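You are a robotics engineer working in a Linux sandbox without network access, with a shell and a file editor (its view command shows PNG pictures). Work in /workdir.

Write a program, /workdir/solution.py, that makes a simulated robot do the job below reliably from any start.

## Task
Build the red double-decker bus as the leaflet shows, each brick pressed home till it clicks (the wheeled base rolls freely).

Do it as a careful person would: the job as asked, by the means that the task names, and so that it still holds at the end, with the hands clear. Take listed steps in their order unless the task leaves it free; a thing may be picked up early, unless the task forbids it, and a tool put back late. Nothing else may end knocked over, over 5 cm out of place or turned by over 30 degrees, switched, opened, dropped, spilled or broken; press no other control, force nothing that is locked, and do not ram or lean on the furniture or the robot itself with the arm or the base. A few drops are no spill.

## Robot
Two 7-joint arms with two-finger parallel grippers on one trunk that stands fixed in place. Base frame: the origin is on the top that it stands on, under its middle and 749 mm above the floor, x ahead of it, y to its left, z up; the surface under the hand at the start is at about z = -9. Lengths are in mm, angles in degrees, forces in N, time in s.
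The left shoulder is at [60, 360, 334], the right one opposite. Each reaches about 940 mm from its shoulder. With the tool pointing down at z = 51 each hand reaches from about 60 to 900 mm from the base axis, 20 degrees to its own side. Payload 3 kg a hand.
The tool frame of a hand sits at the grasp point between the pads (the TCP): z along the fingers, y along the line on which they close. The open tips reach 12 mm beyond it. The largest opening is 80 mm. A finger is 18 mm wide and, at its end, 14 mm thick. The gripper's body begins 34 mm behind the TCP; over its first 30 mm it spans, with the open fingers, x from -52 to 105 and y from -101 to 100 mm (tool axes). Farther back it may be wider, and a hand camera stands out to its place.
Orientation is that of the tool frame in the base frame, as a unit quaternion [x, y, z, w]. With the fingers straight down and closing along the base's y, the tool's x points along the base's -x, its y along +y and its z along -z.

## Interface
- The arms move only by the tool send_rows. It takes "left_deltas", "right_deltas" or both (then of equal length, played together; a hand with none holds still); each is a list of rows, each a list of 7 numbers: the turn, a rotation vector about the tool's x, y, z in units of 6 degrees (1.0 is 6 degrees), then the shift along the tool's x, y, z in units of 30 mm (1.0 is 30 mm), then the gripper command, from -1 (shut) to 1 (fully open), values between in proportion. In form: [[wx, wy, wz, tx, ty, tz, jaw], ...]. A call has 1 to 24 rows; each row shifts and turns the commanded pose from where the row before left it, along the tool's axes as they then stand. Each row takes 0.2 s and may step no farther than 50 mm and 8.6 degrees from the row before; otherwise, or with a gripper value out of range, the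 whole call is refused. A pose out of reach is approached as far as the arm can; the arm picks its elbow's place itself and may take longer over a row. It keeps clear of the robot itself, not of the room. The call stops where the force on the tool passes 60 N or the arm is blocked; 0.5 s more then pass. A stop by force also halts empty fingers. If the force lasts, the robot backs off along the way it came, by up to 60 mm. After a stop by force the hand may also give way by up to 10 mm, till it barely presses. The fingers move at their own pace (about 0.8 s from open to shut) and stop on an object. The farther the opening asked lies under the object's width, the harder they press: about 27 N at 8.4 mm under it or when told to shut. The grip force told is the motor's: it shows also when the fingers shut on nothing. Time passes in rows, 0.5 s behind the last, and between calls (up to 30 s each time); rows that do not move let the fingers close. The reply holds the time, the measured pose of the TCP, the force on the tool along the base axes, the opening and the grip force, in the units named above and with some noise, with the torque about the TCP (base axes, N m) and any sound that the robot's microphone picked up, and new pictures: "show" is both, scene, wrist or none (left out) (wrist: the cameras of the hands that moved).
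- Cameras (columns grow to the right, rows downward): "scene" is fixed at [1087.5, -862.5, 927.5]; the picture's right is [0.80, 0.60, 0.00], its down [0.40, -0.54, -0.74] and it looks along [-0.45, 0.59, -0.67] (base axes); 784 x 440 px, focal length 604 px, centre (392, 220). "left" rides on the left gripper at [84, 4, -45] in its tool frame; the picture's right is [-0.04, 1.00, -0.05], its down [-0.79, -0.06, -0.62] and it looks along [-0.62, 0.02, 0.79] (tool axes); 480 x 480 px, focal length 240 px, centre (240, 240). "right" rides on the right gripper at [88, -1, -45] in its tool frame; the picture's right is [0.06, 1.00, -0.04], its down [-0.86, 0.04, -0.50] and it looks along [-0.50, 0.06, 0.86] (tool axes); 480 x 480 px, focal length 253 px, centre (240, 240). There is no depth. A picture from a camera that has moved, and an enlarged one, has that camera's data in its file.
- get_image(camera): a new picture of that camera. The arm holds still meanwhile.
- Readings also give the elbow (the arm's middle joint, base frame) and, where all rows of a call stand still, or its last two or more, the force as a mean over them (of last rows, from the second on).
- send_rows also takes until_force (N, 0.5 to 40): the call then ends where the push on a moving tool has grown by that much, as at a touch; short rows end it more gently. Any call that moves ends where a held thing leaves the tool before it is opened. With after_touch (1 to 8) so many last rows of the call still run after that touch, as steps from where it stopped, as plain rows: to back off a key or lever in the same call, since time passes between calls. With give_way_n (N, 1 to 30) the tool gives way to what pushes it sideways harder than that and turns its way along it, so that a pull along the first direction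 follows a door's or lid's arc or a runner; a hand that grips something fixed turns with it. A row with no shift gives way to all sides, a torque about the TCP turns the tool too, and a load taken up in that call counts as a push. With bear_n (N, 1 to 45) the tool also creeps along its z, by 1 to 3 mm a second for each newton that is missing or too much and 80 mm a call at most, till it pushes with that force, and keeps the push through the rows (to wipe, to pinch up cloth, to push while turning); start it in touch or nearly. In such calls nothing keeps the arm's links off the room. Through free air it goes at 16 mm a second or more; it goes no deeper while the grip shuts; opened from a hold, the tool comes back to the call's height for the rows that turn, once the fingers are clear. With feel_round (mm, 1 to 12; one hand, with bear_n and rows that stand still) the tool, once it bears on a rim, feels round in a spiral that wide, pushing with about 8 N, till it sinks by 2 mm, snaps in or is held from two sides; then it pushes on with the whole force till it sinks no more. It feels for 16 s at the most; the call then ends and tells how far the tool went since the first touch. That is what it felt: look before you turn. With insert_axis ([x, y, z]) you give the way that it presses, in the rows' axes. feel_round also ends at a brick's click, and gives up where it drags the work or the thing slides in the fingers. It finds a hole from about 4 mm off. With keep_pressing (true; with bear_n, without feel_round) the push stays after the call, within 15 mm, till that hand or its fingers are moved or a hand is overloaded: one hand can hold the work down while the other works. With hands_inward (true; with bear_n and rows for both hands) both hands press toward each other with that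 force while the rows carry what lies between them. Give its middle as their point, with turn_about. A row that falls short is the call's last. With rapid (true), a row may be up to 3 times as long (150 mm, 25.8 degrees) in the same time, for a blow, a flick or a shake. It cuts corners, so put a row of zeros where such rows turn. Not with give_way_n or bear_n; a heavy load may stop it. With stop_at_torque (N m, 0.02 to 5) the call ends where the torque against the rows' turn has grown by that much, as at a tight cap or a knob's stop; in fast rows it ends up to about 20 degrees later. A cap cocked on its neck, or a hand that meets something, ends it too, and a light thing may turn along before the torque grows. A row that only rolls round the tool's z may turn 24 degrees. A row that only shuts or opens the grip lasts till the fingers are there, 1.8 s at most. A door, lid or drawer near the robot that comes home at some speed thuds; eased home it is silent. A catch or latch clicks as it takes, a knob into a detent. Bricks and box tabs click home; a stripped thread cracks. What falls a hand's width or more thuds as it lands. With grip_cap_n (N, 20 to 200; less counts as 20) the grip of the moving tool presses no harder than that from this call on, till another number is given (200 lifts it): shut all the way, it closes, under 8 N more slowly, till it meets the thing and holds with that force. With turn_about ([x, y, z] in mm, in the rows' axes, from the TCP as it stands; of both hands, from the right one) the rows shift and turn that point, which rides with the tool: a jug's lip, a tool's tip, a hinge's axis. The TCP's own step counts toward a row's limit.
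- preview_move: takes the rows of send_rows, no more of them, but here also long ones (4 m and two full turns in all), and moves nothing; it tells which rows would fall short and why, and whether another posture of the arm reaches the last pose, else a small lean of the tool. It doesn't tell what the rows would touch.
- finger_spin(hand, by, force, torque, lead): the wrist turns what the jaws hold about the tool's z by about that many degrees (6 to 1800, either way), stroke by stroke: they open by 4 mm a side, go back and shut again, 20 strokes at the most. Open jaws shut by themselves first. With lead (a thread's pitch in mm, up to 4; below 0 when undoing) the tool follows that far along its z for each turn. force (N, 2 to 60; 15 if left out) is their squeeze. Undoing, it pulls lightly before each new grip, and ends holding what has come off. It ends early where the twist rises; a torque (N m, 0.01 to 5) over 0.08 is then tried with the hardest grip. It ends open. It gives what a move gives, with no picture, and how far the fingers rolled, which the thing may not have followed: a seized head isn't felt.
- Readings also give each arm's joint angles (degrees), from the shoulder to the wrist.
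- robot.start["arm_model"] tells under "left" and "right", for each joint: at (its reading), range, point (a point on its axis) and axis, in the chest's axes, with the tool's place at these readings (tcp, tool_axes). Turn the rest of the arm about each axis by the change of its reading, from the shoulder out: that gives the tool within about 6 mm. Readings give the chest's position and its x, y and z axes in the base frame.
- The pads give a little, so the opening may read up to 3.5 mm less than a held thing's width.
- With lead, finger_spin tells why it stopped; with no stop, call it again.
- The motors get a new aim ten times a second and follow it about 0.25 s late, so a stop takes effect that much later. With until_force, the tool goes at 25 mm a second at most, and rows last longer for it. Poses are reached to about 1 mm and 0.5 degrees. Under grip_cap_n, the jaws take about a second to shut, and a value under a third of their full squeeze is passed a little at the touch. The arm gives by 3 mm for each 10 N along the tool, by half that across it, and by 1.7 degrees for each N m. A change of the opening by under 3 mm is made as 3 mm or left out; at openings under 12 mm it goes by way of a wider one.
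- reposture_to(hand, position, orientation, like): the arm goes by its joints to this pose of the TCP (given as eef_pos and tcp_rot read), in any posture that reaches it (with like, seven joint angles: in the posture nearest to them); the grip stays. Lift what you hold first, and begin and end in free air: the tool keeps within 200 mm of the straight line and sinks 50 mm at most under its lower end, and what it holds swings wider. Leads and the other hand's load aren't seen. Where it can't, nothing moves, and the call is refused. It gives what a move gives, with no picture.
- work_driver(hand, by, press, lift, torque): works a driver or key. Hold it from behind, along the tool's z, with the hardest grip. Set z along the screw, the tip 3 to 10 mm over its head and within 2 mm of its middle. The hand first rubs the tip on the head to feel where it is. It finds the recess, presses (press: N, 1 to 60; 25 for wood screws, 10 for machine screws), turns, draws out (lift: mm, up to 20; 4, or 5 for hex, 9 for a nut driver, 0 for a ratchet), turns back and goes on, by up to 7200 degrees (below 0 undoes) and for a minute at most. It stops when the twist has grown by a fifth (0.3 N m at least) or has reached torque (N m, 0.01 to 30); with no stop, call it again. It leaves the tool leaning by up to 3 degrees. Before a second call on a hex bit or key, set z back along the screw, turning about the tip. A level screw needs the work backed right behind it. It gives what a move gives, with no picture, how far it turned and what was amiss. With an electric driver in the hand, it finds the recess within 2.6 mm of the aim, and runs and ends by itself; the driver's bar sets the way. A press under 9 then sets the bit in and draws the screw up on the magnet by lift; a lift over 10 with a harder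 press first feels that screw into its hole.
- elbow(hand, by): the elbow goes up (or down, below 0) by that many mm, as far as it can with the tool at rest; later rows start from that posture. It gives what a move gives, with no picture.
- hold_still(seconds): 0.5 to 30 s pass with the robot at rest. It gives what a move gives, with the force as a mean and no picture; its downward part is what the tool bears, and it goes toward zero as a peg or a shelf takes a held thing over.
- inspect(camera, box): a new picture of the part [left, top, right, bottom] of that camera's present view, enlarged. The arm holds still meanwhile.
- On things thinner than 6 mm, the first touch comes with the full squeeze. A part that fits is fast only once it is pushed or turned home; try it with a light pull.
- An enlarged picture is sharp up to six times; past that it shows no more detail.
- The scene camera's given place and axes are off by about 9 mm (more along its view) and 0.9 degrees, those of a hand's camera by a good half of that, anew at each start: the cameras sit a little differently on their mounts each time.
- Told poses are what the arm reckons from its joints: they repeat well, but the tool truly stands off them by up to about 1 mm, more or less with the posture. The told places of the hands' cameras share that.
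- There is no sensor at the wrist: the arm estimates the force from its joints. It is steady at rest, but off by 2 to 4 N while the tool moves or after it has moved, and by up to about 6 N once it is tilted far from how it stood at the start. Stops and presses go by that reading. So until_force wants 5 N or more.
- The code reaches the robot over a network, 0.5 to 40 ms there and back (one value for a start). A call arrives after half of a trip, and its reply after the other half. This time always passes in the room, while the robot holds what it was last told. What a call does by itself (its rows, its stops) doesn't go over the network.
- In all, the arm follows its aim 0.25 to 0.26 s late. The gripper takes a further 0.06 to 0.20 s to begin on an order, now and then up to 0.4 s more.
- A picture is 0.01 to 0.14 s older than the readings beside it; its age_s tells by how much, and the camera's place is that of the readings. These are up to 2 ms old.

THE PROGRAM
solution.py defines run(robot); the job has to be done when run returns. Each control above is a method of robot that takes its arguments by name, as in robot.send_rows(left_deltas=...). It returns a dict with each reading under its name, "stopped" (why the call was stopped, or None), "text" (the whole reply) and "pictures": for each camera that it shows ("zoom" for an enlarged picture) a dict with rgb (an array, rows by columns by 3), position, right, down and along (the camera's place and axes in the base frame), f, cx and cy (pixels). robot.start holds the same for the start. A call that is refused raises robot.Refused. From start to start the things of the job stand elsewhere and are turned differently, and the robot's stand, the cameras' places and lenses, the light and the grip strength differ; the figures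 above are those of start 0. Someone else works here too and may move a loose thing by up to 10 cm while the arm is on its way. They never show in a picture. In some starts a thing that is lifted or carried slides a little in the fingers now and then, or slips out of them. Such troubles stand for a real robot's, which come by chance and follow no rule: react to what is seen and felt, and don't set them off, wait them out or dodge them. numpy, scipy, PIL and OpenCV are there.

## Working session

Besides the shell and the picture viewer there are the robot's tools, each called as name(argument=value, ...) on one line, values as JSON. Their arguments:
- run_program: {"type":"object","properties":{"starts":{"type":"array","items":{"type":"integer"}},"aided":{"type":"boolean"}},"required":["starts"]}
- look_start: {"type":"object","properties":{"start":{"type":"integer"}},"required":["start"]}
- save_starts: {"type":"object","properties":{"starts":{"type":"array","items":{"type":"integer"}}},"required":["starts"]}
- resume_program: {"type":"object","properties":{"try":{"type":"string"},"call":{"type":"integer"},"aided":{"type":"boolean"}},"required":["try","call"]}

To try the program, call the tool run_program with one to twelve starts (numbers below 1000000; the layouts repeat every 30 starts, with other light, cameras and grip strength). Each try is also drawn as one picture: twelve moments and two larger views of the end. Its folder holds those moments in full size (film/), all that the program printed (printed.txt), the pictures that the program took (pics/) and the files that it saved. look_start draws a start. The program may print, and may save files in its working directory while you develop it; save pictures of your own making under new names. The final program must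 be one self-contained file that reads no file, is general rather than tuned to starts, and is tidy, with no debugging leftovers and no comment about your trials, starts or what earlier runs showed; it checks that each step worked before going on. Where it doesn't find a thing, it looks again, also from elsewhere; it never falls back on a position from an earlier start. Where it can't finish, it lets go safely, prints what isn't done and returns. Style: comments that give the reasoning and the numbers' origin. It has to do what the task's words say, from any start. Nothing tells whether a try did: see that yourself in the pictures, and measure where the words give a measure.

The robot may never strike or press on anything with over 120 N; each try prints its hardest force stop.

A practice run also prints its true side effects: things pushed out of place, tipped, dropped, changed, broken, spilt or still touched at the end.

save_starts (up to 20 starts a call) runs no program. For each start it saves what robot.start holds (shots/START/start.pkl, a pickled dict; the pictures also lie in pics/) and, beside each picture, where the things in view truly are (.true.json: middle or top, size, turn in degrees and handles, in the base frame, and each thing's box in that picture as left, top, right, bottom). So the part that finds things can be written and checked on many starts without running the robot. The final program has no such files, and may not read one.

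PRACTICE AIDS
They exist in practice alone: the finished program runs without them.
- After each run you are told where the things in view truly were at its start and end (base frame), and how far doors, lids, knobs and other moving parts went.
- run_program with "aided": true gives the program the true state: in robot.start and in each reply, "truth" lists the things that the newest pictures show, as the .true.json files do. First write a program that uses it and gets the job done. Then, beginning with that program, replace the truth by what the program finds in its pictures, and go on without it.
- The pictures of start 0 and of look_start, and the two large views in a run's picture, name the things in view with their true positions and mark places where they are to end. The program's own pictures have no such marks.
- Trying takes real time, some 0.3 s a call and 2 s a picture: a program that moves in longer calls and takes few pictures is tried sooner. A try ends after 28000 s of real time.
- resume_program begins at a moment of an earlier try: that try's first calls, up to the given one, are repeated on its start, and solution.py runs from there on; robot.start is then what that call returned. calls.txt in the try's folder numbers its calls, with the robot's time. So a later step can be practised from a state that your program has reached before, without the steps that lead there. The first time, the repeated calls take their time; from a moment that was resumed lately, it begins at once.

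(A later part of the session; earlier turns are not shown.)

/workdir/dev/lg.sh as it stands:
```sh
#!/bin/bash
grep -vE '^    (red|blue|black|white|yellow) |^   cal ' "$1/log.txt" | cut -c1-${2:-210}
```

run_program(starts=[0,2,3,5,11,13])

```text
start 0: the program ran to its end; ended at 817 s after 581 calls; force stops 0; side effects: none; picture: runs/016_start0/film.png
truly, at the start (base frame, mm): black wheeled base middle [528.0, -22.0, 18.0], turned 165.0 degrees; red two-by-four brick middle [531.0, 188.0, 11.0], turned -144.0 degrees; red two-by-four brick middle [368.0, -188.0, 11.0], turned -65.0 degrees; yellow two-by-two brick middle [370.0, -83.0, 11.0], turned 42.0 degrees; black two-by-two brick middle [381.0, -384.0, 11.0], turned -126.0 degrees; light blue two-by-four brick middle [410.0, 177.0, 11.0], turned -37.0 degrees; light blue two-by-four brick middle [690.0, 216.0, 11.0], turned 97.0 degrees; white two-by-three building plate middle [478.0, -379.0, 5.0], turned -92.0 degrees; white two-by-four building plate middle [557.0, -161.0, 5.0], turned -92.0 degrees; white two-by-three building plate middle [649.0, -325.0, 5.0], turned -51.0 degrees; red two-by-four brick middle [365.0, -316.0, 11.0], turned 21.0 degrees; red two-by-four brick middle [437.0, 111.0, 11.0], turned -15.0 degrees; black two-by-two brick middle [478.0, -144.0, 11.0], turned 42.0 degrees; light blue two-by-four brick middle [609.0, -213.0, 11.0], turned 43.0 degrees; red two-by-two brick middle [531.0, -302.0, 11.0], turned 132.0 degrees; light blue two-by-four brick middle [611.0, -401.0, 11.0], turned -131.0 degrees
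truly, at the end (base frame, mm): black wheeled base middle [537.0, 15.0, 18.0], turned 71.0 degrees; red two-by-four brick middle [542.0, 30.0, 43.0], turned 71.0 degrees; red two-by-four brick middle [521.0, -30.0, 88.0], turned -109.0 degrees; yellow two-by-two brick middle [557.0, 76.0, 43.0], turned -19.0 degrees; black two-by-two brick middle [557.0, 76.0, 88.0], turned -109.0 degrees; light blue two-by-four brick middle [552.0, 61.0, 62.0], turned 71.0 degrees; light blue two-by-four brick middle [521.0, -30.0, 107.0], turned 71.0 degrees; white two-by-three building plate middle [555.0, 68.0, 75.0], turned -109.0 degrees; white two-by-four building plate middle [537.0, 15.0, 75.0], turned -109.0 degrees; white two-by-three building plate middle [519.0, -38.0, 75.0], turned -109.0 degrees; red two-by-four brick middle [542.0, 30.0, 88.0], turned 71.0 degrees; red two-by-four brick middle [521.0, -30.0, 43.0], turned -109.0 degrees; black two-by-two brick middle [516.0, -45.0, 62.0], turned 71.0 degrees; light blue two-by-four brick middle [532.0, 0.0, 62.0], turned 71.0 degrees; red two-by-two brick middle [537.0, 15.0, 107.0], turned 161.0 degrees; light blue two-by-four brick middle [552.0, 61.0, 107.0], turned -109.0 degrees
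6 the blue 2x4 brick isn't where it was
17 the left hand didn't get where it was sent (stopped in row 9 (left hand): the held thing left the tool; the commanded pose is now the measured one)
ok 2 18

start 2: the program ran to its end; ended at 839 s after 572 calls; force stops 0; side effects: none; picture: runs/016_start2/film.png
truly, at the start (base frame, mm): black wheeled base middle [577.0, 343.0, 15.0], turned 172.0 degrees; red two-by-four brick middle [430.0, 26.0, 13.0], turned 1.0 degrees; red two-by-four brick middle [421.0, -145.0, 13.0], turned -95.0 degrees; yellow two-by-two brick middle [581.0, -313.0, 13.0], turned 162.0 degrees; black two-by-two brick middle [620.0, -186.0, 13.0], turned -66.0 degrees; light blue two-by-four brick middle [438.0, 320.0, 13.0], turned -118.0 degrees; light blue two-by-four brick middle [478.0, 110.0, 13.0], turned 164.0 degrees; white two-by-three building plate middle [773.0, -302.0, 2.0], turned 53.0 degrees; white two-by-four building plate middle [486.0, -370.0, 5.0], turned -70.0 degrees; white two-by-three building plate middle [707.0, -95.0, 7.0], turned 60.0 degrees; red two-by-four brick middle [463.0, -286.0, 13.0], turned 172.0 degrees; red two-by-four brick middle [605.0, -21.0, 13.0], turned -113.0 degrees; black two-by-two brick middle [575.0, 36.0, 13.0], turned -118.0 degrees; light blue two-by-four brick middle [696.0, -177.0, 13.0], turned -117.0 degrees; red two-by-two brick middle [417.0, 229.0, 13.0], turned 151.0 degrees; light blue two-by-four brick middle [616.0, -109.0, 13.0], turned -130.0 degrees
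truly, at the end (base frame, mm): black wheeled base middle [456.0, 192.0, 19.0], turned 117.0 degrees; red two-by-four brick middle [478.0, 149.0, 45.0], turned -63.0 degrees; red two-by-four brick middle [478.0, 149.0, 90.0], turned -63.0 degrees; yellow two-by-two brick middle [427.0, 249.0, 45.0], turned -153.0 degrees; black two-by-two brick middle [427.0, 249.0, 90.0], turned 27.0 degrees; light blue two-by-four brick middle [434.0, 235.0, 64.0], turned 117.0 degrees; light blue two-by-four brick middle [464.0, 178.0, 64.0], turned 117.0 degrees; white two-by-three building plate middle [431.0, 242.0, 77.0], turned 117.0 degrees; white two-by-four building plate middle [456.0, 192.0, 77.0], turned -63.0 degrees; white two-by-three building plate middle [482.0, 142.0, 77.0], turned 117.0 degrees; red two-by-four brick middle [449.0, 206.0, 90.0], turned -63.0 degrees; red two-by-four brick middle [449.0, 206.0, 45.0], turned -63.0 degrees; black two-by-two brick middle [485.0, 135.0, 64.0], turned -63.0 degrees; light blue two-by-four brick middle [434.0, 234.0, 109.0], turned -63.0 degrees; red two-by-two brick middle [456.0, 192.0, 109.0], turned 117.0 degrees; light blue two-by-four brick middle [478.0, 149.0, 109.0], turned -63.0 degrees
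12 the right hand didn't get where it was sent (stopped in row 12 (right hand): the held thing left the tool; the commanded pose is now the measured one)
15 the right hand didn't get where it was sent (stopped in row 11 (right hand): the held thing left the tool; the commanded pose is now the measured one)
ok 2 18

start 3: the program ran to its end; ended at 251 s after 137 calls; force stops 0; side effects: none; picture: runs/016_start3/film.png
truly, at the start (base frame, mm): black wheeled base middle [385.0, 33.0, 21.0], turned 108.0 degrees; red two-by-four brick middle [445.0, 187.0, 14.0], turned -11.0 degrees; red two-by-four brick middle [602.0, 257.0, 14.0], turned -12.0 degrees; yellow two-by-two brick middle [521.0, -221.0, 14.0], turned 67.0 degrees; black two-by-two brick middle [344.0, -137.0, 14.0], turned -5.0 degrees; light blue two-by-four brick middle [497.0, -298.0, 14.0], turned 47.0 degrees; light blue two-by-four brick middle [542.0, -408.0, 14.0], turned -23.0 degrees; white two-by-three building plate middle [287.0, -268.0, 8.0], turned 89.0 degrees; white two-by-four building plate middle [374.0, -282.0, 8.0], turned -47.0 degrees; white two-by-three building plate middle [590.0, -246.0, 8.0], turned -150.0 degrees; red two-by-four brick middle [448.0, -191.0, 14.0], turned -103.0 degrees; red two-by-four brick middle [504.0, -1.0, 14.0], turned 5.0 degrees; black two-by-two brick middle [632.0, -155.0, 14.0], turned 29.0 degrees; light blue two-by-four brick middle [374.0, -398.0, 14.0], turned 19.0 degrees; red two-by-two brick middle [322.0, -185.0, 14.0], turned 3.0 degrees; light blue two-by-four brick middle [690.0, 232.0, 14.0], turned 2.0 degrees
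truly, at the end (base frame, mm): black wheeled base middle [385.0, 33.0, 21.0], turned 108.0 degrees; red two-by-four brick middle [445.0, 187.0, 14.0], turned -11.0 degrees; red two-by-four brick middle [602.0, 257.0, 14.0], turned -12.0 degrees; yellow two-by-two brick middle [521.0, -221.0, 14.0], turned 67.0 degrees; black two-by-two brick middle [344.0, -137.0, 14.0], turned -5.0 degrees; light blue two-by-four brick middle [497.0, -298.0, 14.0], turned 47.0 degrees; light blue two-by-four brick middle [542.0, -408.0, 14.0], turned -23.0 degrees; white two-by-three building plate middle [287.0, -268.0, 8.0], turned 89.0 degrees; white two-by-four building plate middle [374.0, -282.0, 8.0], turned -47.0 degrees; white two-by-three building plate middle [590.0, -246.0, 8.0], turned -150.0 degrees; red two-by-four brick middle [448.0, -191.0, 14.0], turned -103.0 degrees; red two-by-four brick middle [507.0, -122.0, 14.0], turned -13.0 degrees; black two-by-two brick middle [632.0, -155.0, 14.0], turned 29.0 degrees; light blue two-by-four brick middle [374.0, -398.0, 14.0], turned 19.0 degrees; red two-by-two brick middle [322.0, -185.0, 14.0], turned 3.0 degrees; light blue two-by-four brick middle [690.0, 232.0, 14.0], turned 2.0 degrees
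1 the right hand didn't get where it was sent (out of reach)
1 the right hand didn't get where it was sent (out of reach)
1 the right hand didn't get where it was sent (out of reach)
1 the right hand didn't get where it was sent (out of reach)
1 the right hand didn't get where it was sent (out of reach)

start 5: the program ran to its end; ended at 773 s after 515 calls; force stops 0; side effects: none; picture: runs/016_start5/film.png
truly, at the start (base frame, mm): black wheeled base middle [422.0, 154.0, 24.0], turned 112.0 degrees; red two-by-four brick middle [442.0, -158.0, 18.0], turned 32.0 degrees; red two-by-four brick middle [559.0, 378.0, 18.0], turned 63.0 degrees; yellow two-by-two brick middle [515.0, -45.0, 18.0], turned 134.0 degrees; black two-by-two brick middle [496.0, -286.0, 18.0], turned 68.0 degrees; light blue two-by-four brick middle [646.0, -172.0, 18.0], turned -83.0 degrees; light blue two-by-four brick middle [573.0, -232.0, 18.0], turned -112.0 degrees; white two-by-three building plate middle [505.0, -129.0, 11.0], turned 112.0 degrees; white two-by-four building plate middle [665.0, -52.0, 11.0], turned -90.0 degrees; white two-by-three building plate middle [736.0, -166.0, 11.0], turned -113.0 degrees; red two-by-four brick middle [395.0, 305.0, 18.0], turned 143.0 degrees; red two-by-four brick middle [491.0, 362.0, 18.0], turned 106.0 degrees; black two-by-two brick middle [568.0, 91.0, 18.0], turned -33.0 degrees; light blue two-by-four brick middle [571.0, -148.0, 18.0], turned 91.0 degrees; red two-by-two brick middle [395.0, 7.0, 18.0], turned -66.0 degrees; light blue two-by-four brick middle [547.0, 445.0, 14.0], turned -162.0 degrees
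truly, at the end (base frame, mm): black wheeled base middle [449.0, 154.0, 24.0], turned -169.0 degrees; red two-by-four brick middle [433.0, 151.0, 95.0], turned 11.0 degrees; red two-by-four brick middle [496.0, 164.0, 95.0], turned -169.0 degrees; yellow two-by-two brick middle [386.0, 142.0, 50.0], turned -79.0 degrees; black two-by-two brick middle [386.0, 142.0, 95.0], turned -169.0 degrees; light blue two-by-four brick middle [496.0, 164.0, 114.0], turned -169.0 degrees; light blue two-by-four brick middle [402.0, 145.0, 114.0], turned 11.0 degrees; white two-by-three building plate middle [504.0, 165.0, 82.0], turned 11.0 degrees; white two-by-four building plate middle [449.0, 154.0, 82.0], turned -169.0 degrees; white two-by-three building plate middle [394.0, 143.0, 82.0], turned 11.0 degrees; red two-by-four brick middle [496.0, 164.0, 50.0], turned -169.0 degrees; red two-by-four brick middle [433.0, 151.0, 50.0], turned 11.0 degrees; black two-by-two brick middle [512.0, 167.0, 69.0], turned 11.0 degrees; light blue two-by-four brick middle [402.0, 145.0, 69.0], turned -169.0 degrees; red two-by-two brick middle [449.0, 154.0, 114.0], turned 101.0 degrees; light blue two-by-four brick middle [465.0, 157.0, 69.0], turned -169.0 degrees
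1 the blue 2x4 brick isn't clearly to be seen where it was
2 the red 2x4 brick isn't where it was
ok 2 18

start 11: the program ran to its end; ended at 787 s after 523 calls; force stops 0; side effects: none; picture: runs/016_start11/film.png
truly, at the start (base frame, mm): black wheeled base middle [412.0, 208.0, 23.0], turned 82.0 degrees; red two-by-four brick middle [627.0, 18.0, 16.0], turned -34.0 degrees; red two-by-four brick middle [676.0, -86.0, 16.0], turned 155.0 degrees; yellow two-by-two brick middle [488.0, -298.0, 16.0], turned 55.0 degrees; black two-by-two brick middle [581.0, -210.0, 16.0], turned -26.0 degrees; light blue two-by-four brick middle [492.0, 78.0, 16.0], turned 93.0 degrees; light blue two-by-four brick middle [600.0, -278.0, 16.0], turned 156.0 degrees; white two-by-four building plate middle [682.0, -254.0, 10.0], turned -133.0 degrees; white two-by-three building plate middle [649.0, -161.0, 10.0], turned -98.0 degrees; red two-by-four brick middle [622.0, 107.0, 16.0], turned -166.0 degrees; red two-by-four brick middle [489.0, 302.0, 16.0], turned -81.0 degrees; black two-by-two brick middle [524.0, 14.0, 16.0], turned -127.0 degrees; light blue two-by-four brick middle [400.0, -86.0, 16.0], turned 80.0 degrees; red two-by-two brick middle [684.0, 175.0, 16.0], turned 145.0 degrees; light blue two-by-four brick middle [574.0, -78.0, 16.0], turned 170.0 degrees; red two-by-five building plate middle [640.0, 400.0, 7.0], turned 163.0 degrees
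truly, at the end (base frame, mm): black wheeled base middle [451.0, 177.0, 23.0], turned 5.0 degrees; red two-by-four brick middle [403.0, 173.0, 93.0], turned -175.0 degrees; red two-by-four brick middle [467.0, 178.0, 93.0], turned 5.0 degrees; yellow two-by-two brick middle [514.0, 182.0, 48.0], turned 5.0 degrees; black two-by-two brick middle [514.0, 182.0, 93.0], turned -85.0 degrees; light blue two-by-four brick middle [435.0, 176.0, 67.0], turned -175.0 degrees; light blue two-by-four brick middle [498.0, 181.0, 112.0], turned -175.0 degrees; white two-by-three building plate middle [506.0, 182.0, 80.0], turned -175.0 degrees; white two-by-four building plate middle [451.0, 177.0, 80.0], turned 5.0 degrees; white two-by-three building plate middle [395.0, 172.0, 80.0], turned 5.0 degrees; red two-by-four brick middle [403.0, 173.0, 48.0], turned 5.0 degrees; red two-by-four brick middle [467.0, 178.0, 48.0], turned 5.0 degrees; black two-by-two brick middle [387.0, 171.0, 67.0], turned 95.0 degrees; light blue two-by-four brick middle [403.0, 173.0, 112.0], turned -175.0 degrees; red two-by-two brick middle [451.0, 177.0, 112.0], turned -175.0 degrees; light blue two-by-four brick middle [498.0, 181.0, 67.0], turned -175.0 degrees
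1 the blue 2x4 brick isn't where it was
15 the right hand didn't get where it was sent (stopped in row 6 (right hand): the arm was blocked; the commanded pose is now the measured one)
ok 2 18

start 13: the program ran to its end; ended at 808 s after 567 calls; force stops 0; side effects: none; picture: runs/016_start13/film.png
truly, at the start (base frame, mm): black wheeled base middle [439.0, 158.0, 21.0], turned 108.0 degrees; red two-by-four brick middle [414.0, -118.0, 15.0], turned -47.0 degrees; red two-by-four brick middle [357.0, -343.0, 15.0], turned 69.0 degrees; yellow two-by-two brick middle [515.0, -174.0, 15.0], turned -66.0 degrees; black two-by-two brick middle [612.0, -59.0, 15.0], turned 6.0 degrees; light blue two-by-four brick middle [551.0, 138.0, 15.0], turned -129.0 degrees; light blue two-by-four brick middle [496.0, -290.0, 15.0], turned -44.0 degrees; white two-by-three building plate middle [575.0, -368.0, 8.0], turned 162.0 degrees; white two-by-four building plate middle [374.0, -194.0, 8.0], turned -138.0 degrees; white two-by-three building plate middle [618.0, -166.0, 8.0], turned 131.0 degrees; red two-by-four brick middle [376.0, 39.0, 15.0], turned -75.0 degrees; red two-by-four brick middle [602.0, 35.0, 15.0], turned -87.0 degrees; black two-by-two brick middle [374.0, -34.0, 15.0], turned 75.0 degrees; light blue two-by-four brick middle [399.0, -307.0, 15.0], turned 155.0 degrees; red two-by-two brick middle [600.0, -320.0, 15.0], turned 63.0 degrees; light blue two-by-four brick middle [509.0, 44.0, 15.0], turned -155.0 degrees
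truly, at the end (base frame, mm): black wheeled base middle [402.0, 171.0, 21.0], turned 83.0 degrees; red two-by-four brick middle [396.0, 123.0, 91.0], turned -97.0 degrees; red two-by-four brick middle [404.0, 187.0, 91.0], turned 83.0 degrees; yellow two-by-two brick middle [409.0, 235.0, 47.0], turned -7.0 degrees; black two-by-two brick middle [409.0, 235.0, 91.0], turned -7.0 degrees; light blue two-by-four brick middle [407.0, 219.0, 66.0], turned 83.0 degrees; light blue two-by-four brick middle [396.0, 123.0, 111.0], turned -97.0 degrees; white two-by-three building plate middle [408.0, 227.0, 79.0], turned -97.0 degrees; white two-by-four building plate middle [402.0, 171.0, 79.0], turned -97.0 degrees; white two-by-three building plate middle [395.0, 115.0, 79.0], turned 83.0 degrees; red two-by-four brick middle [396.0, 123.0, 47.0], turned -97.0 degrees; red two-by-four brick middle [404.0, 187.0, 47.0], turned -97.0 degrees; black two-by-two brick middle [394.0, 108.0, 66.0], turned 83.0 degrees; light blue two-by-four brick middle [407.0, 219.0, 111.0], turned -97.0 degrees; red two-by-two brick middle [402.0, 171.0, 111.0], turned 83.0 degrees; light blue two-by-four brick middle [400.0, 155.0, 66.0], turned 83.0 degrees
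1 there is no room to take the blue 2x4 brick
ok 1 18
```

```bash
cd /workdir; for s in 0 2 3 5 11 13; do echo == $s; dev/lg.sh runs/016_start$s 400 | sed 's/stopped in row/row/; s/the force on the tool changed.*far as/../; s/the commanded pose is now the measured one//' | grep -v '^mat' | grep -B3 SETBACK | cut -c1-200 | head -10; grep pressed runs/016_start$s/log.txt | grep -v 'pressed 0 click True'; grep CHECK runs/016_start$s/log.txt | grep -v True; done
```

```text
== 0
ADD 6 blue 2x4 brick [688.61 215.64  -0.35] 319.6 cpu 50.83
   examine left blue 2x4 brick mark 0.9 change [ 1.52 -0.75 -3.17  0.24  0.03  0.14] z -3.17 tilt 0.24
   hover left yaw 180 open 40.6 cost -7.25 mark 0.92 [ 0.13 -0.21 -2.99  0.22 -0.03  0.02]
SETBACK the blue 2x4 brick isn't where it was
--
   shut short -0.65 z 14.25 err [0.04 0.2  0.55] 30.7 27.3 [ 1.  -1.1  0.8]
      stopped 751.6 row 9 (left hand): the held thing left the tool;  [508.2 151.  100.2] [ 0.9 -0.8 -0.9] 0.0
   miss [-104.44  -19.82  -63.78    0.01    0.01   53.12] [550.87  53.88 164.35] [-28.   25.1  49.2 136.4 -36.2  32.1  -5.6]
SETBACK the left hand didn't get where it was sent (row 9 (left hand): the held thing left the tool; )
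   pressed 0 click False [ 0.01  0.03 -4.33 -0.   -0.32 -0.29] [-1.6 -0.9  1.4]
   pressed 2 click False [ 1.15 -0.03 -3.86  0.03 -0.4   0.14] [-0.8 -0.2  0.3]
   pressed 3 click True [ 0.35  0.15 -0.22  0.07  0.06  0.17] [-0.7 -0.4  1.6]
   pressed 0 click False [ 0.52  0.14 -4.04 -0.1   0.24 -0.01] [-0.1 -0.2  2. ]
   pressed 1 click True [-0.05 -0.08  0.34  0.13 -0.29 -0.04] [-1.4 -0.5  4.7]
== 2
   shut short -0.09 z 19.01 err [-0.07  0.95  0.01] 30.6 49.0 [-1.5 -0.2  0.5]
      stopped 585.2 row 12 (right hand): the held thing left the tool;  [499.9  86.9 131.1] [-0.2  0.6 -0.7] 0.0
   miss [-154.11   96.7    -1.08   -0.49    0.12  -35.7 ] [426.13 253.2  132.95] [-86.4 -44.2 126.4 107.6  45.5  52.  -64.1]
SETBACK the right hand didn't get where it was sent (row 12 (right hand): the held thing left the tool; )
--
   shut short 0.41 z 19.51 err [-0.25  0.06  0.51] 30.6 49.0 [-0.6 -0.8 -0.7]
      stopped 717.5 row 11 (right hand): the held thing left the tool;  [548.4  50.9  75.4] [-0.3 -0.7 -0.1] 0.0
   miss [-190.48  102.99  -77.28    0.11   -0.15  -24.03] [433.07 234.21 152.59] [-94.9 -52.2 129.7 103.5  51.9  50.4 -83.9]
SETBACK the right hand didn't get where it was sent (row 11 (right hand): the held thing left the tool; )
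== 3
   put red 2x4 brick [ 506.76 -123.01    2.3 ] -12.61 short 0.63 [-0.4 -1.   1.4]
MOVE white 2x3 plate [ 287.25 -267.41    2.3 ] 114.3
   miss [23.69 45.55 93.11 -0.11  0.    0.2 ] [ 287.25 -267.41   88.7 ] [-44.  -86.8  73.7 173.7  73.3  88.5 -37.1]
SETBACK the right hand didn't get where it was sent (out of reach)
MOVE white 2x3 plate [ 287.48 -267.48    2.3 ] 131.4
   miss [ 6.57 -3.64 68.05 -0.12 -1.14 -0.58] [ 287.48 -267.48   88.7 ] [-33.9 -88.4  80.9 173.7  80.1  90.4 -26.2]
SETBACK the right hand didn't get where it was sent (out of reach)
MOVE white 2x3 plate [ 287.45 -267.67    2.3 ] 162.7
   miss [ 8.63 -2.77 68.03 -0.12 -0.8  -0.56] [ 287.45 -267.67   88.7 ] [-33.8 -86.6  80.5 173.7  79.8  88.3 -26.2]
SETBACK the right hand didn't get where it was sent (out of reach)
== 5
SETBACK the blue 2x4 brick isn't clearly to be seen where it was
--
ADD 2 red 2x4 brick [490.6  363.33   5.77] 235.2 cpu 64.24
   examine left red 2x4 brick mark 0.87 change [-1.09  0.65  0.28  0.03  0.12  0.01] z 0.28 tilt 0.12
   hover left yaw 180 open 40.6 cost -7.25 mark 0.08 [ 1.14  0.89 -0.27  1.75  0.58 -0.76]
SETBACK the red 2x4 brick isn't where it was
== 11
MOVE blue 2x4 brick [400.15 -84.81   3.86] 120.4
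   examine right blue 2x4 brick mark 0.92 change [-0.94 -0.14 -0.13 -0.05 -0.15  0.11] z -0.13 tilt 0.15
   hover right yaw 90 open 72.6 cost -7.25 mark 0.05 [ 0.07  0.6  -0.6   0.76 -0.4   0.79]
SETBACK the blue 2x4 brick isn't where it was
--
ADD 15 blue 2x4 brick [ 599.53 -277.36    3.86] 656.6 cpu 81.65
      stopped 663.0 row 6 (right hand): the arm was blocked;  [ 469.4 -418.1  312. ] [-0.7 -1.9 -1.8] 40.0
   miss [-108.06  159.74  207.86   -0.27   -0.18   15.55] [ 599.53 -277.36  103.06] [-102.5   75.7  115.3  138.6  -61.5   95.4   49.3]
SETBACK the right hand didn't get where it was sent (row 6 (right hand): the arm was blocked; )
== 13
      stopped 154.2 row 8 (left hand): the force on the tool changed by as much as was asked; the commanded pose now lies on the row's line, as far along as th [414.8 184.3  37.4] [0.1 0.2 0.9] 30.6
   put black 2x10 base [414.92 185.5    2.07] 83.9 short 1.72 [0.1 0.1 1.7]
   examine left black 2x10 base mark 0.72 change [-0.39 -0.2   1.05 -0.13  0.08  0.01] z 1.05 tilt 0.16
SETBACK there is no room to take the blue 2x4 brick
   pressed 0 click False [ 0.18 -0.2  -4.    0.24  0.05  0.43] [-0.3 -0.2 -0.4]
   pressed 1 click True [ 0.49  0.31  0.24 -0.04  0.19 -0.11] [ 0.6 -0.5  1.1]
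   pressed 0 click False [ 1.6  -0.49 -4.57 -0.04 -0.05  0.27] [-0.7 -0.3  2.3]
   pressed 1 click True [ 0.11 -0.12 -0.54 -0.01 -0.2  -0.04] [-0.6  1.   1.5]
   pressed 0 click False [ 0.56 -1.01 -4.18 -0.22 -0.11 -0.23] [-0.3 -0.5  2.6]
   pressed 2 click False [-0.77 -0.13 -4.34  0.15  0.11  0.02] [ 1.3 -0.6  1.1]
   pressed 3 click True [ 0.67  0.21 -0.26  0.12  0.23  0.28] [1.4 1.1 1. ]
```

View /workdir/runs/016_start0/film.png

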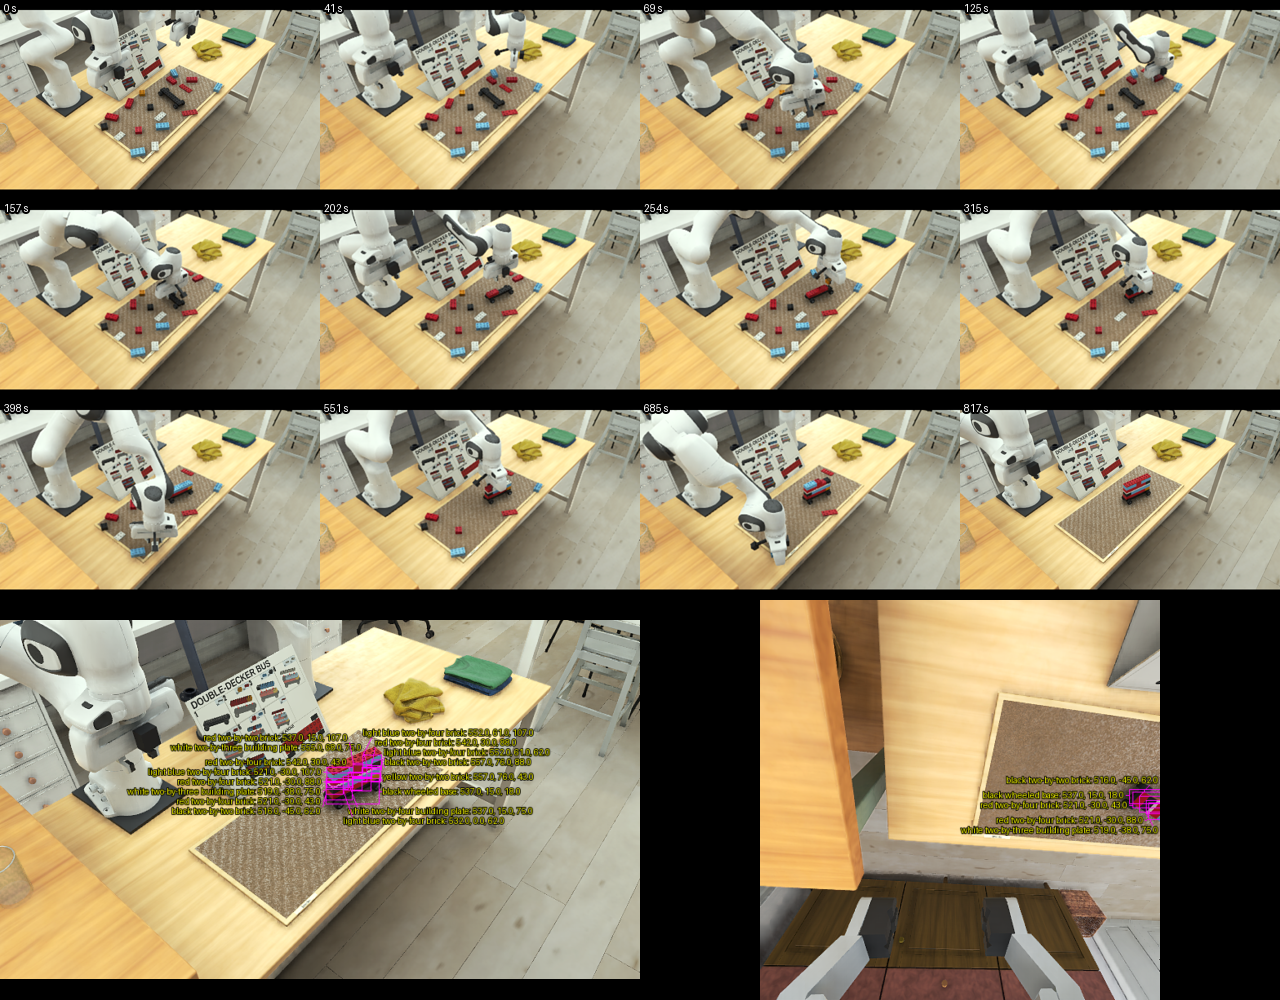

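```bash
cd /workdir; grep -h ' cal ' runs/016_start0/log.txt | sed -n '4p;8p'; grep -h ' cal ' runs/016_start13/log.txt | sed -n '4p;8p'; for s in 0 13 2; do for h in left right; do echo $s $h $(grep "examine $h" runs/016_start$s/log.txt | awk '{print $(NF-2)}'); done; done; for s in 0 13; do grep -vE '^     press|heard' runs/016_start$s/log.txt | grep -B5 -A5 'click False' | grep -E 'hover|load|bus mark|stage|pressed|stopped' | sed 's/stopped in row.*along as//'| cut -c1-130; done
```

```text
   cal left red 2x4 brick 0.91 [ 3.28 -5.46 -0.19 -0.1   0.54 -0.4 ] 1.47 [530.96 189.46  -0.68]
   cal right blue 2x4 brick 0.88 [ 3.63 -0.57 -5.07  0.44  0.03  0.12] 1.01 [ 608.96 -212.73   -0.35]
   cal left blue 2x4 brick 0.96 [-1.25 -2.27  0.04  0.11 -0.4  -0.07] 0.8 [509.08  44.05   3.11]
   cal right blue 2x4 brick 0.89 [-0.91  0.55  7.42  0.18 -0.1  -0.04] 1.48 [508.34  44.21   2.07]
0 left -2.11 -2.07 -1.54 -2.1 -1.63 -2.13 -3.17 -1.83 -2.59 0.2 -0.04 -0.29 -0.22 -0.45
0 right -0.45 -0.93 -0.12 -0.43 -0.37 -0.82 -0.73 -0.32 -0.17 -0.68 -0.25 0.07 -0.07 0.1 -0.2 -0.11 -0.58 -0.23 -0.51 -0.38 -0.85 -0.47 -0.19 -0.23 -0.03 0.17 -0.11 -0.23
13 left 1.25 1.01 1.05 1.51 1.21 0.94 1.29 1.16 0.93 1.14 0.85 1.1 1.33 0.94
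13 right 0.13 -0.17 -0.28 0.29 0.19 -0.3 0.22 0.04 -0.11 0.06 0.04 0.27 0.12 -0.32 -0.1 -0.29 -0.22 -0.71 -0.29 -0.31 -0.09 -0.18 -0.53 -0.5 0.03 0.2
2 left -0.85 -0.68 -0.73 -4.87 -0.96 -0.78 -1.12 -1.32 -0.71 -1.02 -0.54 -1.0 -0.79 -0.93 -1.11
2 right -0.53 -2.55 -4.65 -0.81 -0.88 -0.76 -0.63 -0.83 -0.57 -0.61 -0.99 -0.84 -0.56 -0.4 -0.61 -0.9 -0.68 -0.81 -0.58 -0.6 -0.59 -1.2 -1.23 -1.51 -0.85 -0.7 -0.5 -0.82 -0.59 -0.75
      stopped 401.9   [ 648.8 -324.1   12. ] [-1.4  0.2  1.8] 39.7
   load mark 0.78 [ 0.43  0.29  0.09 -0.03  0.02  0.12] sd [0.17 0.02 0.1  0.12 0.09 0.09]
   bus mark 0.71 [-0.64 -0.97  2.21 -0.13  0.1   0.15] sd [0.17 0.07 0.16 0.15 0.07 0.06]
     stage [-0.37  0.15 -5.83 -0.03 -0.48  0.12]
   pressed 0 click False [ 0.01  0.03 -4.33 -0.   -0.32 -0.29] [-1.6 -0.9  1.4]
   load mark 0.79 [0.03 0.01 0.14 0.01 1.23 0.02] sd [0.18 0.02 0.1  0.12 0.08 0.09]
   bus mark 0.74 [-3.11 -0.07  0.37  0.01  0.14  0.1 ] sd [0.15 0.07 0.15 0.13 0.06 0.07]
   load mark 0.81 [-0.15  0.02  0.08  0.09 -0.02  0.06] sd [0.17 0.02 0.09 0.12 0.08 0.09]
   bus mark 0.72 [0.45 0.04 0.09 0.39 0.44 0.2 ] sd [0.17 0.09 0.16 0.14 0.07 0.08]
     stage [ 0.13 -0.12 -5.64 -0.06 -0.47  0.05]
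   pressed 2 click False [ 1.15 -0.03 -3.86  0.03 -0.4   0.14] [-0.8 -0.2  0.3]
   load mark 0.8 [ 0.19 -0.    0.03  0.15  0.84 -0.01] sd [0.18 0.02 0.09 0.11 0.08 0.09]
   bus mark 0.72 [-0.61  0.11 -0.27  0.01 -0.06  0.03] sd [0.18 0.09 0.17 0.15 0.08 0.08]
     stage [-0.43  0.28 -6.   -0.06  0.24  0.17]
   pressed 3 click True [ 0.35  0.15 -0.22  0.07  0.06  0.17] [-0.7 -0.4  1.6]
   hover right yaw 0 open 40.6 cost -7.25 mark 0.88 [ 0.31 -0.14 -0.49 -0.06 -0.08 -0.06]
   load mark 0.84 [ 0.24  0.24  0.11 -0.    0.01  0.21] sd [0.14 0.02 0.08 0.12 0.07 0.07]
   bus mark 0.78 [-0.19  0.08  0.26 -0.15 -0.05  0.08] sd [0.19 0.24 0.36 0.13 0.12 0.2 ]
     stage [ 0.45 -0.37 -5.74 -0.01  0.31  0.15]
   pressed 0 click False [ 0.52  0.14 -4.04 -0.1   0.24 -0.01] [-0.1 -0.2  2. ]
   load mark 0.83 [-0.04  0.02  0.12 -0.    0.16 -0.04] sd [0.14 0.03 0.08 0.12 0.07 0.07]
   bus mark 0.79 [ 0.06 -0.06  0.09  0.01  0.    0.02] sd [0.19 0.25 0.37 0.13 0.12 0.21]
     stage [-0.47 -0.27 -6.86  0.25 -0.06  0.05]
   pressed 1 click True [-0.05 -0.08  0.34  0.13 -0.29 -0.04] [-1.4 -0.5  4.7]
   hover right yaw 0 open 40.6 cost -7.25 mark 0.93 [ 0.34  0.29 -0.09 -0.21 -0.11  0.05]
   load mark 0.78 [ 0.1  -0.06  0.64 -0.06  0.47  0.13] sd [0.15 0.03 0.07 0.14 0.12 0.18]
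   bus mark 0.76 [-0.5   0.82  0.11 -0.08 -0.02 -0.07] sd [0.2  0.21 0.31 0.17 0.16 0.18]
     stage [ 0.49 -0.12 -5.5   0.24  0.05  0.43]
   pressed 0 click False [ 0.18 -0.2  -4.    0.24  0.05  0.43] [-0.3 -0.2 -0.4]
   load mark 0.79 [-0.05 -0.01  0.05 -0.03 -0.06 -0.01] sd [0.15 0.03 0.07 0.14 0.12 0.18]
   bus mark 0.75 [ 0.74 -0.24  0.29  0.   -0.01  0.03] sd [0.2  0.21 0.31 0.17 0.16 0.18]
     stage [ 0.21  0.38 -5.56 -0.21  0.03 -0.11]
   pressed 1 click True [ 0.49  0.31  0.24 -0.04  0.19 -0.11] [ 0.6 -0.5  1.1]
      stopped 417.5  t [ 617.5 -166.6   15.2] [0.8 0.3 0.5] 39.6
   load mark 0.78 [ 0.62  0.02  0.24 -0.14 -0.14  0.2 ] sd [0.17 0.03 0.09 0.13 0.1  0.1 ]
   bus mark 0.72 [-0.71  0.36 -1.56  0.15 -0.01 -0.11] sd [0.17 0.23 0.3  0.14 0.13 0.2 ]
     stage [-0.09  0.53 -6.27 -0.04 -0.05  0.27]
   pressed 0 click False [ 1.6  -0.49 -4.57 -0.04 -0.05  0.27] [-0.7 -0.3  2.3]
   load mark 0.77 [-0.2   0.01  0.11  0.03  0.16  0.12] sd [0.17 0.03 0.09 0.13 0.09 0.1 ]
   bus mark 0.73 [-0.1   0.14 -0.11 -0.    0.06  0.21] sd [0.17 0.15 0.17 0.15 0.08 0.13]
     stage [ 1.08 -0.25 -5.84 -0.08  0.05 -0.04]
     stage [-0.26  0.32 -5.84 -0.08  0.05 -0.04]
   pressed 1 click True [ 0.11 -0.12 -0.54 -0.01 -0.2  -0.04] [-0.6  1.   1.5]
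   bus mark 0.76 [ 0.33  0.52  0.08 -0.17  0.09 -0.12] sd [0.04 0.04 0.14 0.18 0.13 0.08]
     stage [ 0.74 -0.22 -5.78  0.02 -0.21  0.25]
     stage [-0.66 -0.07 -6.27  0.1  -0.13 -0.24]
     stage [-0.36  0.8  -5.67  0.13  0.35  0.25]
     stage [ 0.56 -0.91 -6.08  0.09 -0.29 -0.24]
   pressed 0 click False [ 0.56 -1.01 -4.18 -0.22 -0.11 -0.23] [-0.3 -0.5  2.6]
   load mark 0.79 [ 0.03  0.02 -0.02  0.03  0.17  0.07] sd [0.15 0.03 0.07 0.14 0.12 0.18]
   bus mark 0.73 [-3.99  0.1  -0.49  0.01 -0.02 -0.  ] sd [0.05 0.04 0.15 0.18 0.13 0.08]
   load mark 0.78 [-0.02  0.    0.    0.03 -0.01  0.04] sd [0.15 0.03 0.07 0.14 0.12 0.18]
   bus mark 0.75 [ 0.19  0.21 -0.02 -0.16  0.13  0.08] sd [0.05 0.04 0.14 0.18 0.13 0.08]
     stage [-0.41 -0.38 -5.84  0.15  0.11 -0.06]
   pressed 2 click False [-0.77 -0.13 -4.34  0.15  0.11  0.02] [ 1.3 -0.6  1.1]
   load mark 0.79 [-0.01  0.01  0.01  0.02  0.11  0.02] sd [0.15 0.03 0.07 0.14 0.12 0.18]
   bus mark 0.76 [-0.18  0.18  0.19 -0.01 -0.01 -0.21] sd [0.04 0.04 0.14 0.18 0.13 0.08]
     stage [-0.52  0.03 -5.15  0.12  0.23  0.28]
   pressed 3 click True [ 0.67  0.21 -0.26  0.12  0.23  0.28] [1.4 1.1 1. ]
```

```bash
cd /workdir && ls dev dev/src runs && wc -l dev/src/* && cat dev/build.sh && cat dev/src/a_head.py
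```

```text
dev:
build.sh
cal.pkl
cat.py
data.py
dv.py
fake.py
fits.pkl
lg.sh
lib0.py
log.txt
m0.png
m1.png
m2.png
m3.png
m4.png
mont.py
plan.py
src
t1.py
t10.py
t2.py
t3.py
t4.py
t5.py
t6.py
t7.py
t8.py
t9.py
tr.py
tr2.py
v.png
v2.png

dev/src:
a_head.py
b_fit.py
c_find.py
d_hand.py
e_table.py
f_job.py
g_run.py

runs:
002_start1
004_start0
005_start0
006_start0
007_start0
008_start0
009_start0
011_start10
011_start16
011_start19
011_start2
011_start29
011_start8
012_start0
013_start1
013_start2
013_start29
014_start1
014_start29
015_start1
015_start29
016_start0
016_start11
016_start13
016_start2
016_start3
016_start5
  191 dev/src/a_head.py
  242 dev/src/b_fit.py
  266 dev/src/c_find.py
  149 dev/src/d_hand.py
  188 dev/src/e_table.py
  437 dev/src/f_job.py
   19 dev/src/g_run.py
 1492 total
#!/bin/bash
cd /workdir
if [ "$1" = final ]; then cat dev/src/*.py | grep -v '#DEV$' > solution.py; else cat dev/src/*.py > solution.py; fi
python -c "import ast;ast.parse(open('solution.py').read())"; python -m pyflakes solution.py 2>/dev/null; wc -l solution.py
"""Builds the double-decker bus of the leaflet from the loose bricks on the mat."""
from collections import Counter
from dataclasses import dataclass
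from functools import lru_cache
from itertools import product
from typing import NamedTuple

import cv2
import numpy as np
from scipy.optimize import least_squares
from scipy.spatial.transform import Rotation

import pickle, time, traceback  #DEV
np.set_printoptions(precision=2, suppress=True, linewidth=200)  #DEV
def note(*a):  #DEV
    with open('log.txt', 'a') as f: print(*[round(float(x), 2) if isinstance(x, (float, np.floating)) else x for x in a], file=f)  #DEV
# ---------------------------------------------------------------- the parts
PITCH = 16.0
PLAY = 0.4
WIDTH = 2 * PITCH - PLAY
BRICK, PLATE, DECK = 19.2, 6.4, 32.0
STUD_HEIGHT, STUD_RADIUS, HOLE_RADIUS = 4.15, 4.62, 2.93
DECK_THICKNESS, TRACK, WHEEL = 10.6, 58.0, 30.0


class Kind(NamedTuple):
    colour: str
    studs: int      # along its length; every part is two studs wide
    height: float   # without the studs

    @property
    def length(self):
        return self.studs * PITCH - PLAY

    def __str__(self):
        noun = {BRICK: "brick", PLATE: "plate", DECK: "base"}[self.height]
        return f"{self.colour} 2x{self.studs} {noun}"


BASE = Kind("black", 10, DECK)
RED2, BLACK2, YELLOW2 = (Kind(colour, 2, BRICK) for colour in ("red", "black", "yellow"))
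RED4, BLUE4 = (Kind(colour, 4, BRICK) for colour in ("red", "blue"))
WHITE3, WHITE4, RED5 = Kind("white", 3, PLATE), Kind("white", 4, PLATE), Kind("red", 5, PLATE)

# Steps 2 to 7 of the leaflet, each a layer read from the rear of the bus to its front.
LEAFLET = (
    (RED4, RED4, YELLOW2),
    (BLACK2, BLUE4, BLUE4),
    (WHITE3, WHITE4, WHITE3),
    (RED4, RED4, BLACK2),
    (BLUE4, RED2, BLUE4),
    (RED5, RED5),
)


class Block(NamedTuple):
    """A part within a shape: x is its middle along the shape, z its underside.

    A shape is a tuple of blocks: a single one for a loose part, more for the bus."""
    kind: Kind
    x: float = 0.0
    z: float = 0.0

    @property
    def top(self):
        return self.z + self.kind.height

    def body(self):
        bottom = self.top - DECK_THICKNESS if self.kind == BASE else self.z + PLAY / 2
        half = self.kind.length / 2
        return (np.array([self.x - half, -WIDTH / 2, bottom]),
                np.array([self.x + half, WIDTH / 2, self.top]))

    def stud_feet(self):
        along = (np.arange(self.kind.studs) - (self.kind.studs - 1) / 2) * PITCH + self.x
        return np.array([[x, y, self.top] for x in along for y in (-PITCH / 2, PITCH / 2)])


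def stacked(layers):
    """The base and the layers on it as one shape, in the order of building."""
    blocks = [Block(BASE)]
    for layer in layers:
        level, rear = blocks[-1].top, -BASE.studs * PITCH / 2
        for kind in layer:
            blocks.append(Block(kind, rear + kind.studs * PITCH / 2, level))
            rear += kind.studs * PITCH
    return tuple(blocks)


BUS = stacked(LEAFLET)

# ---------------------------------------------------------------- geometry
# A pose is a 4x4 matrix. A twist is a shift (mm) followed by a rotation vector (degrees).
UP = np.array([0.0, 0.0, 1.0])


def turn(*vector):
    return Rotation.from_rotvec(vector, degrees=True).as_matrix()


def turn_vector(matrix):
    return Rotation.from_matrix(matrix).as_rotvec(degrees=True)


def frame(position=(0, 0, 0), axes=np.eye(3)):
    pose = np.eye(4)
    pose[:3, :3], pose[:3, 3] = axes, position
    return pose


def inverse(pose):
    return frame(-pose[:3, :3].T @ pose[:3, 3], pose[:3, :3].T)


def place(pose, points):
    return np.asarray(points, float) @ pose[:3, :3].T + pose[:3, 3]


def twisted(pose, twist):
    """The pose after a twist given in its own axes."""
    return pose @ frame(twist[:3], turn(*twist[3:]))


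def twist_between(first, second):
    step = inverse(first) @ second
    return np.r_[step[:3, 3], turn_vector(step[:3, :3])]


def unit(vectors):
    return vectors / (np.linalg.norm(vectors, axis=-1, keepdims=True) + 1e-12)


def heading(vector):
    return np.degrees(np.arctan2(vector[1], vector[0]))


def wrap(angle, period=360.0):
    return (angle + period / 2) % period - period / 2


def tilt_of(pose):
    return np.degrees(np.arccos(np.clip(pose[2, 2], -1, 1)))


class Box(NamedTuple):
    pose: np.ndarray
    low: np.ndarray
    high: np.ndarray

    def corners(self):
        return place(self.pose, list(product(*zip(self.low, self.high))))

    def grown(self, margin):
        return Box(self.pose, np.subtract(self.low, margin), np.add(self.high, margin))

    def grid(self, step):
        """Points all through the box, its faces included, at most step apart."""
        lines = [np.linspace(a, b, int(np.ceil((b - a) / step)) + 1) for a, b in zip(self.low, self.high)]
        return place(self.pose, np.stack(np.meshgrid(*lines), axis=-1).reshape(-1, 3))

    def hides(self, points, eye):
        """For each point: does its line of sight to the eye pass through this box?"""
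        back = inverse(self.pose)
        start = place(back, points)
        way = place(back, eye) - start + 1e-9
        first, second = (self.low - start) / way, (self.high - start) / way
        enter = np.minimum(first, second).max(axis=1)
        leave = np.maximum(first, second).min(axis=1)
        return (enter < leave) & (leave > 0) & (enter < 1)



def inset(box, points):
    """How far the points lie inside the box's outline as seen from above; negative outside."""
    local = place(inverse(box.pose), points)[..., :2]
    return np.minimum(local - box.low[:2], box.high[:2] - local).min(axis=-1)


def clearance(poses, boxes, obstacles):
    """For each pose: at least how far the boxes that ride on it stay from the obstacles.

    This is the widest gap along any face's normal; it is negative where they overlap."""
    least = np.full(len(poses), np.inf)
    for box, other in product(boxes, obstacles):
        half, other_half = (np.subtract(each.high, each.low) / 2 for each in (box, other))
        relative = inverse(other.pose @ frame(other.low + other_half)) @ poses @ (box.pose @ frame(box.low + half))
        axes, middle = relative[:, :3, :3], relative[:, None, :3, 3]
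        gaps = np.hstack([abs(middle[:, 0]) - other_half - abs(axes) @ half,
                          abs(middle @ axes)[:, 0] - half - other_half @ abs(axes)])
        least = np.minimum(least, gaps.max(axis=1))
    return least
```

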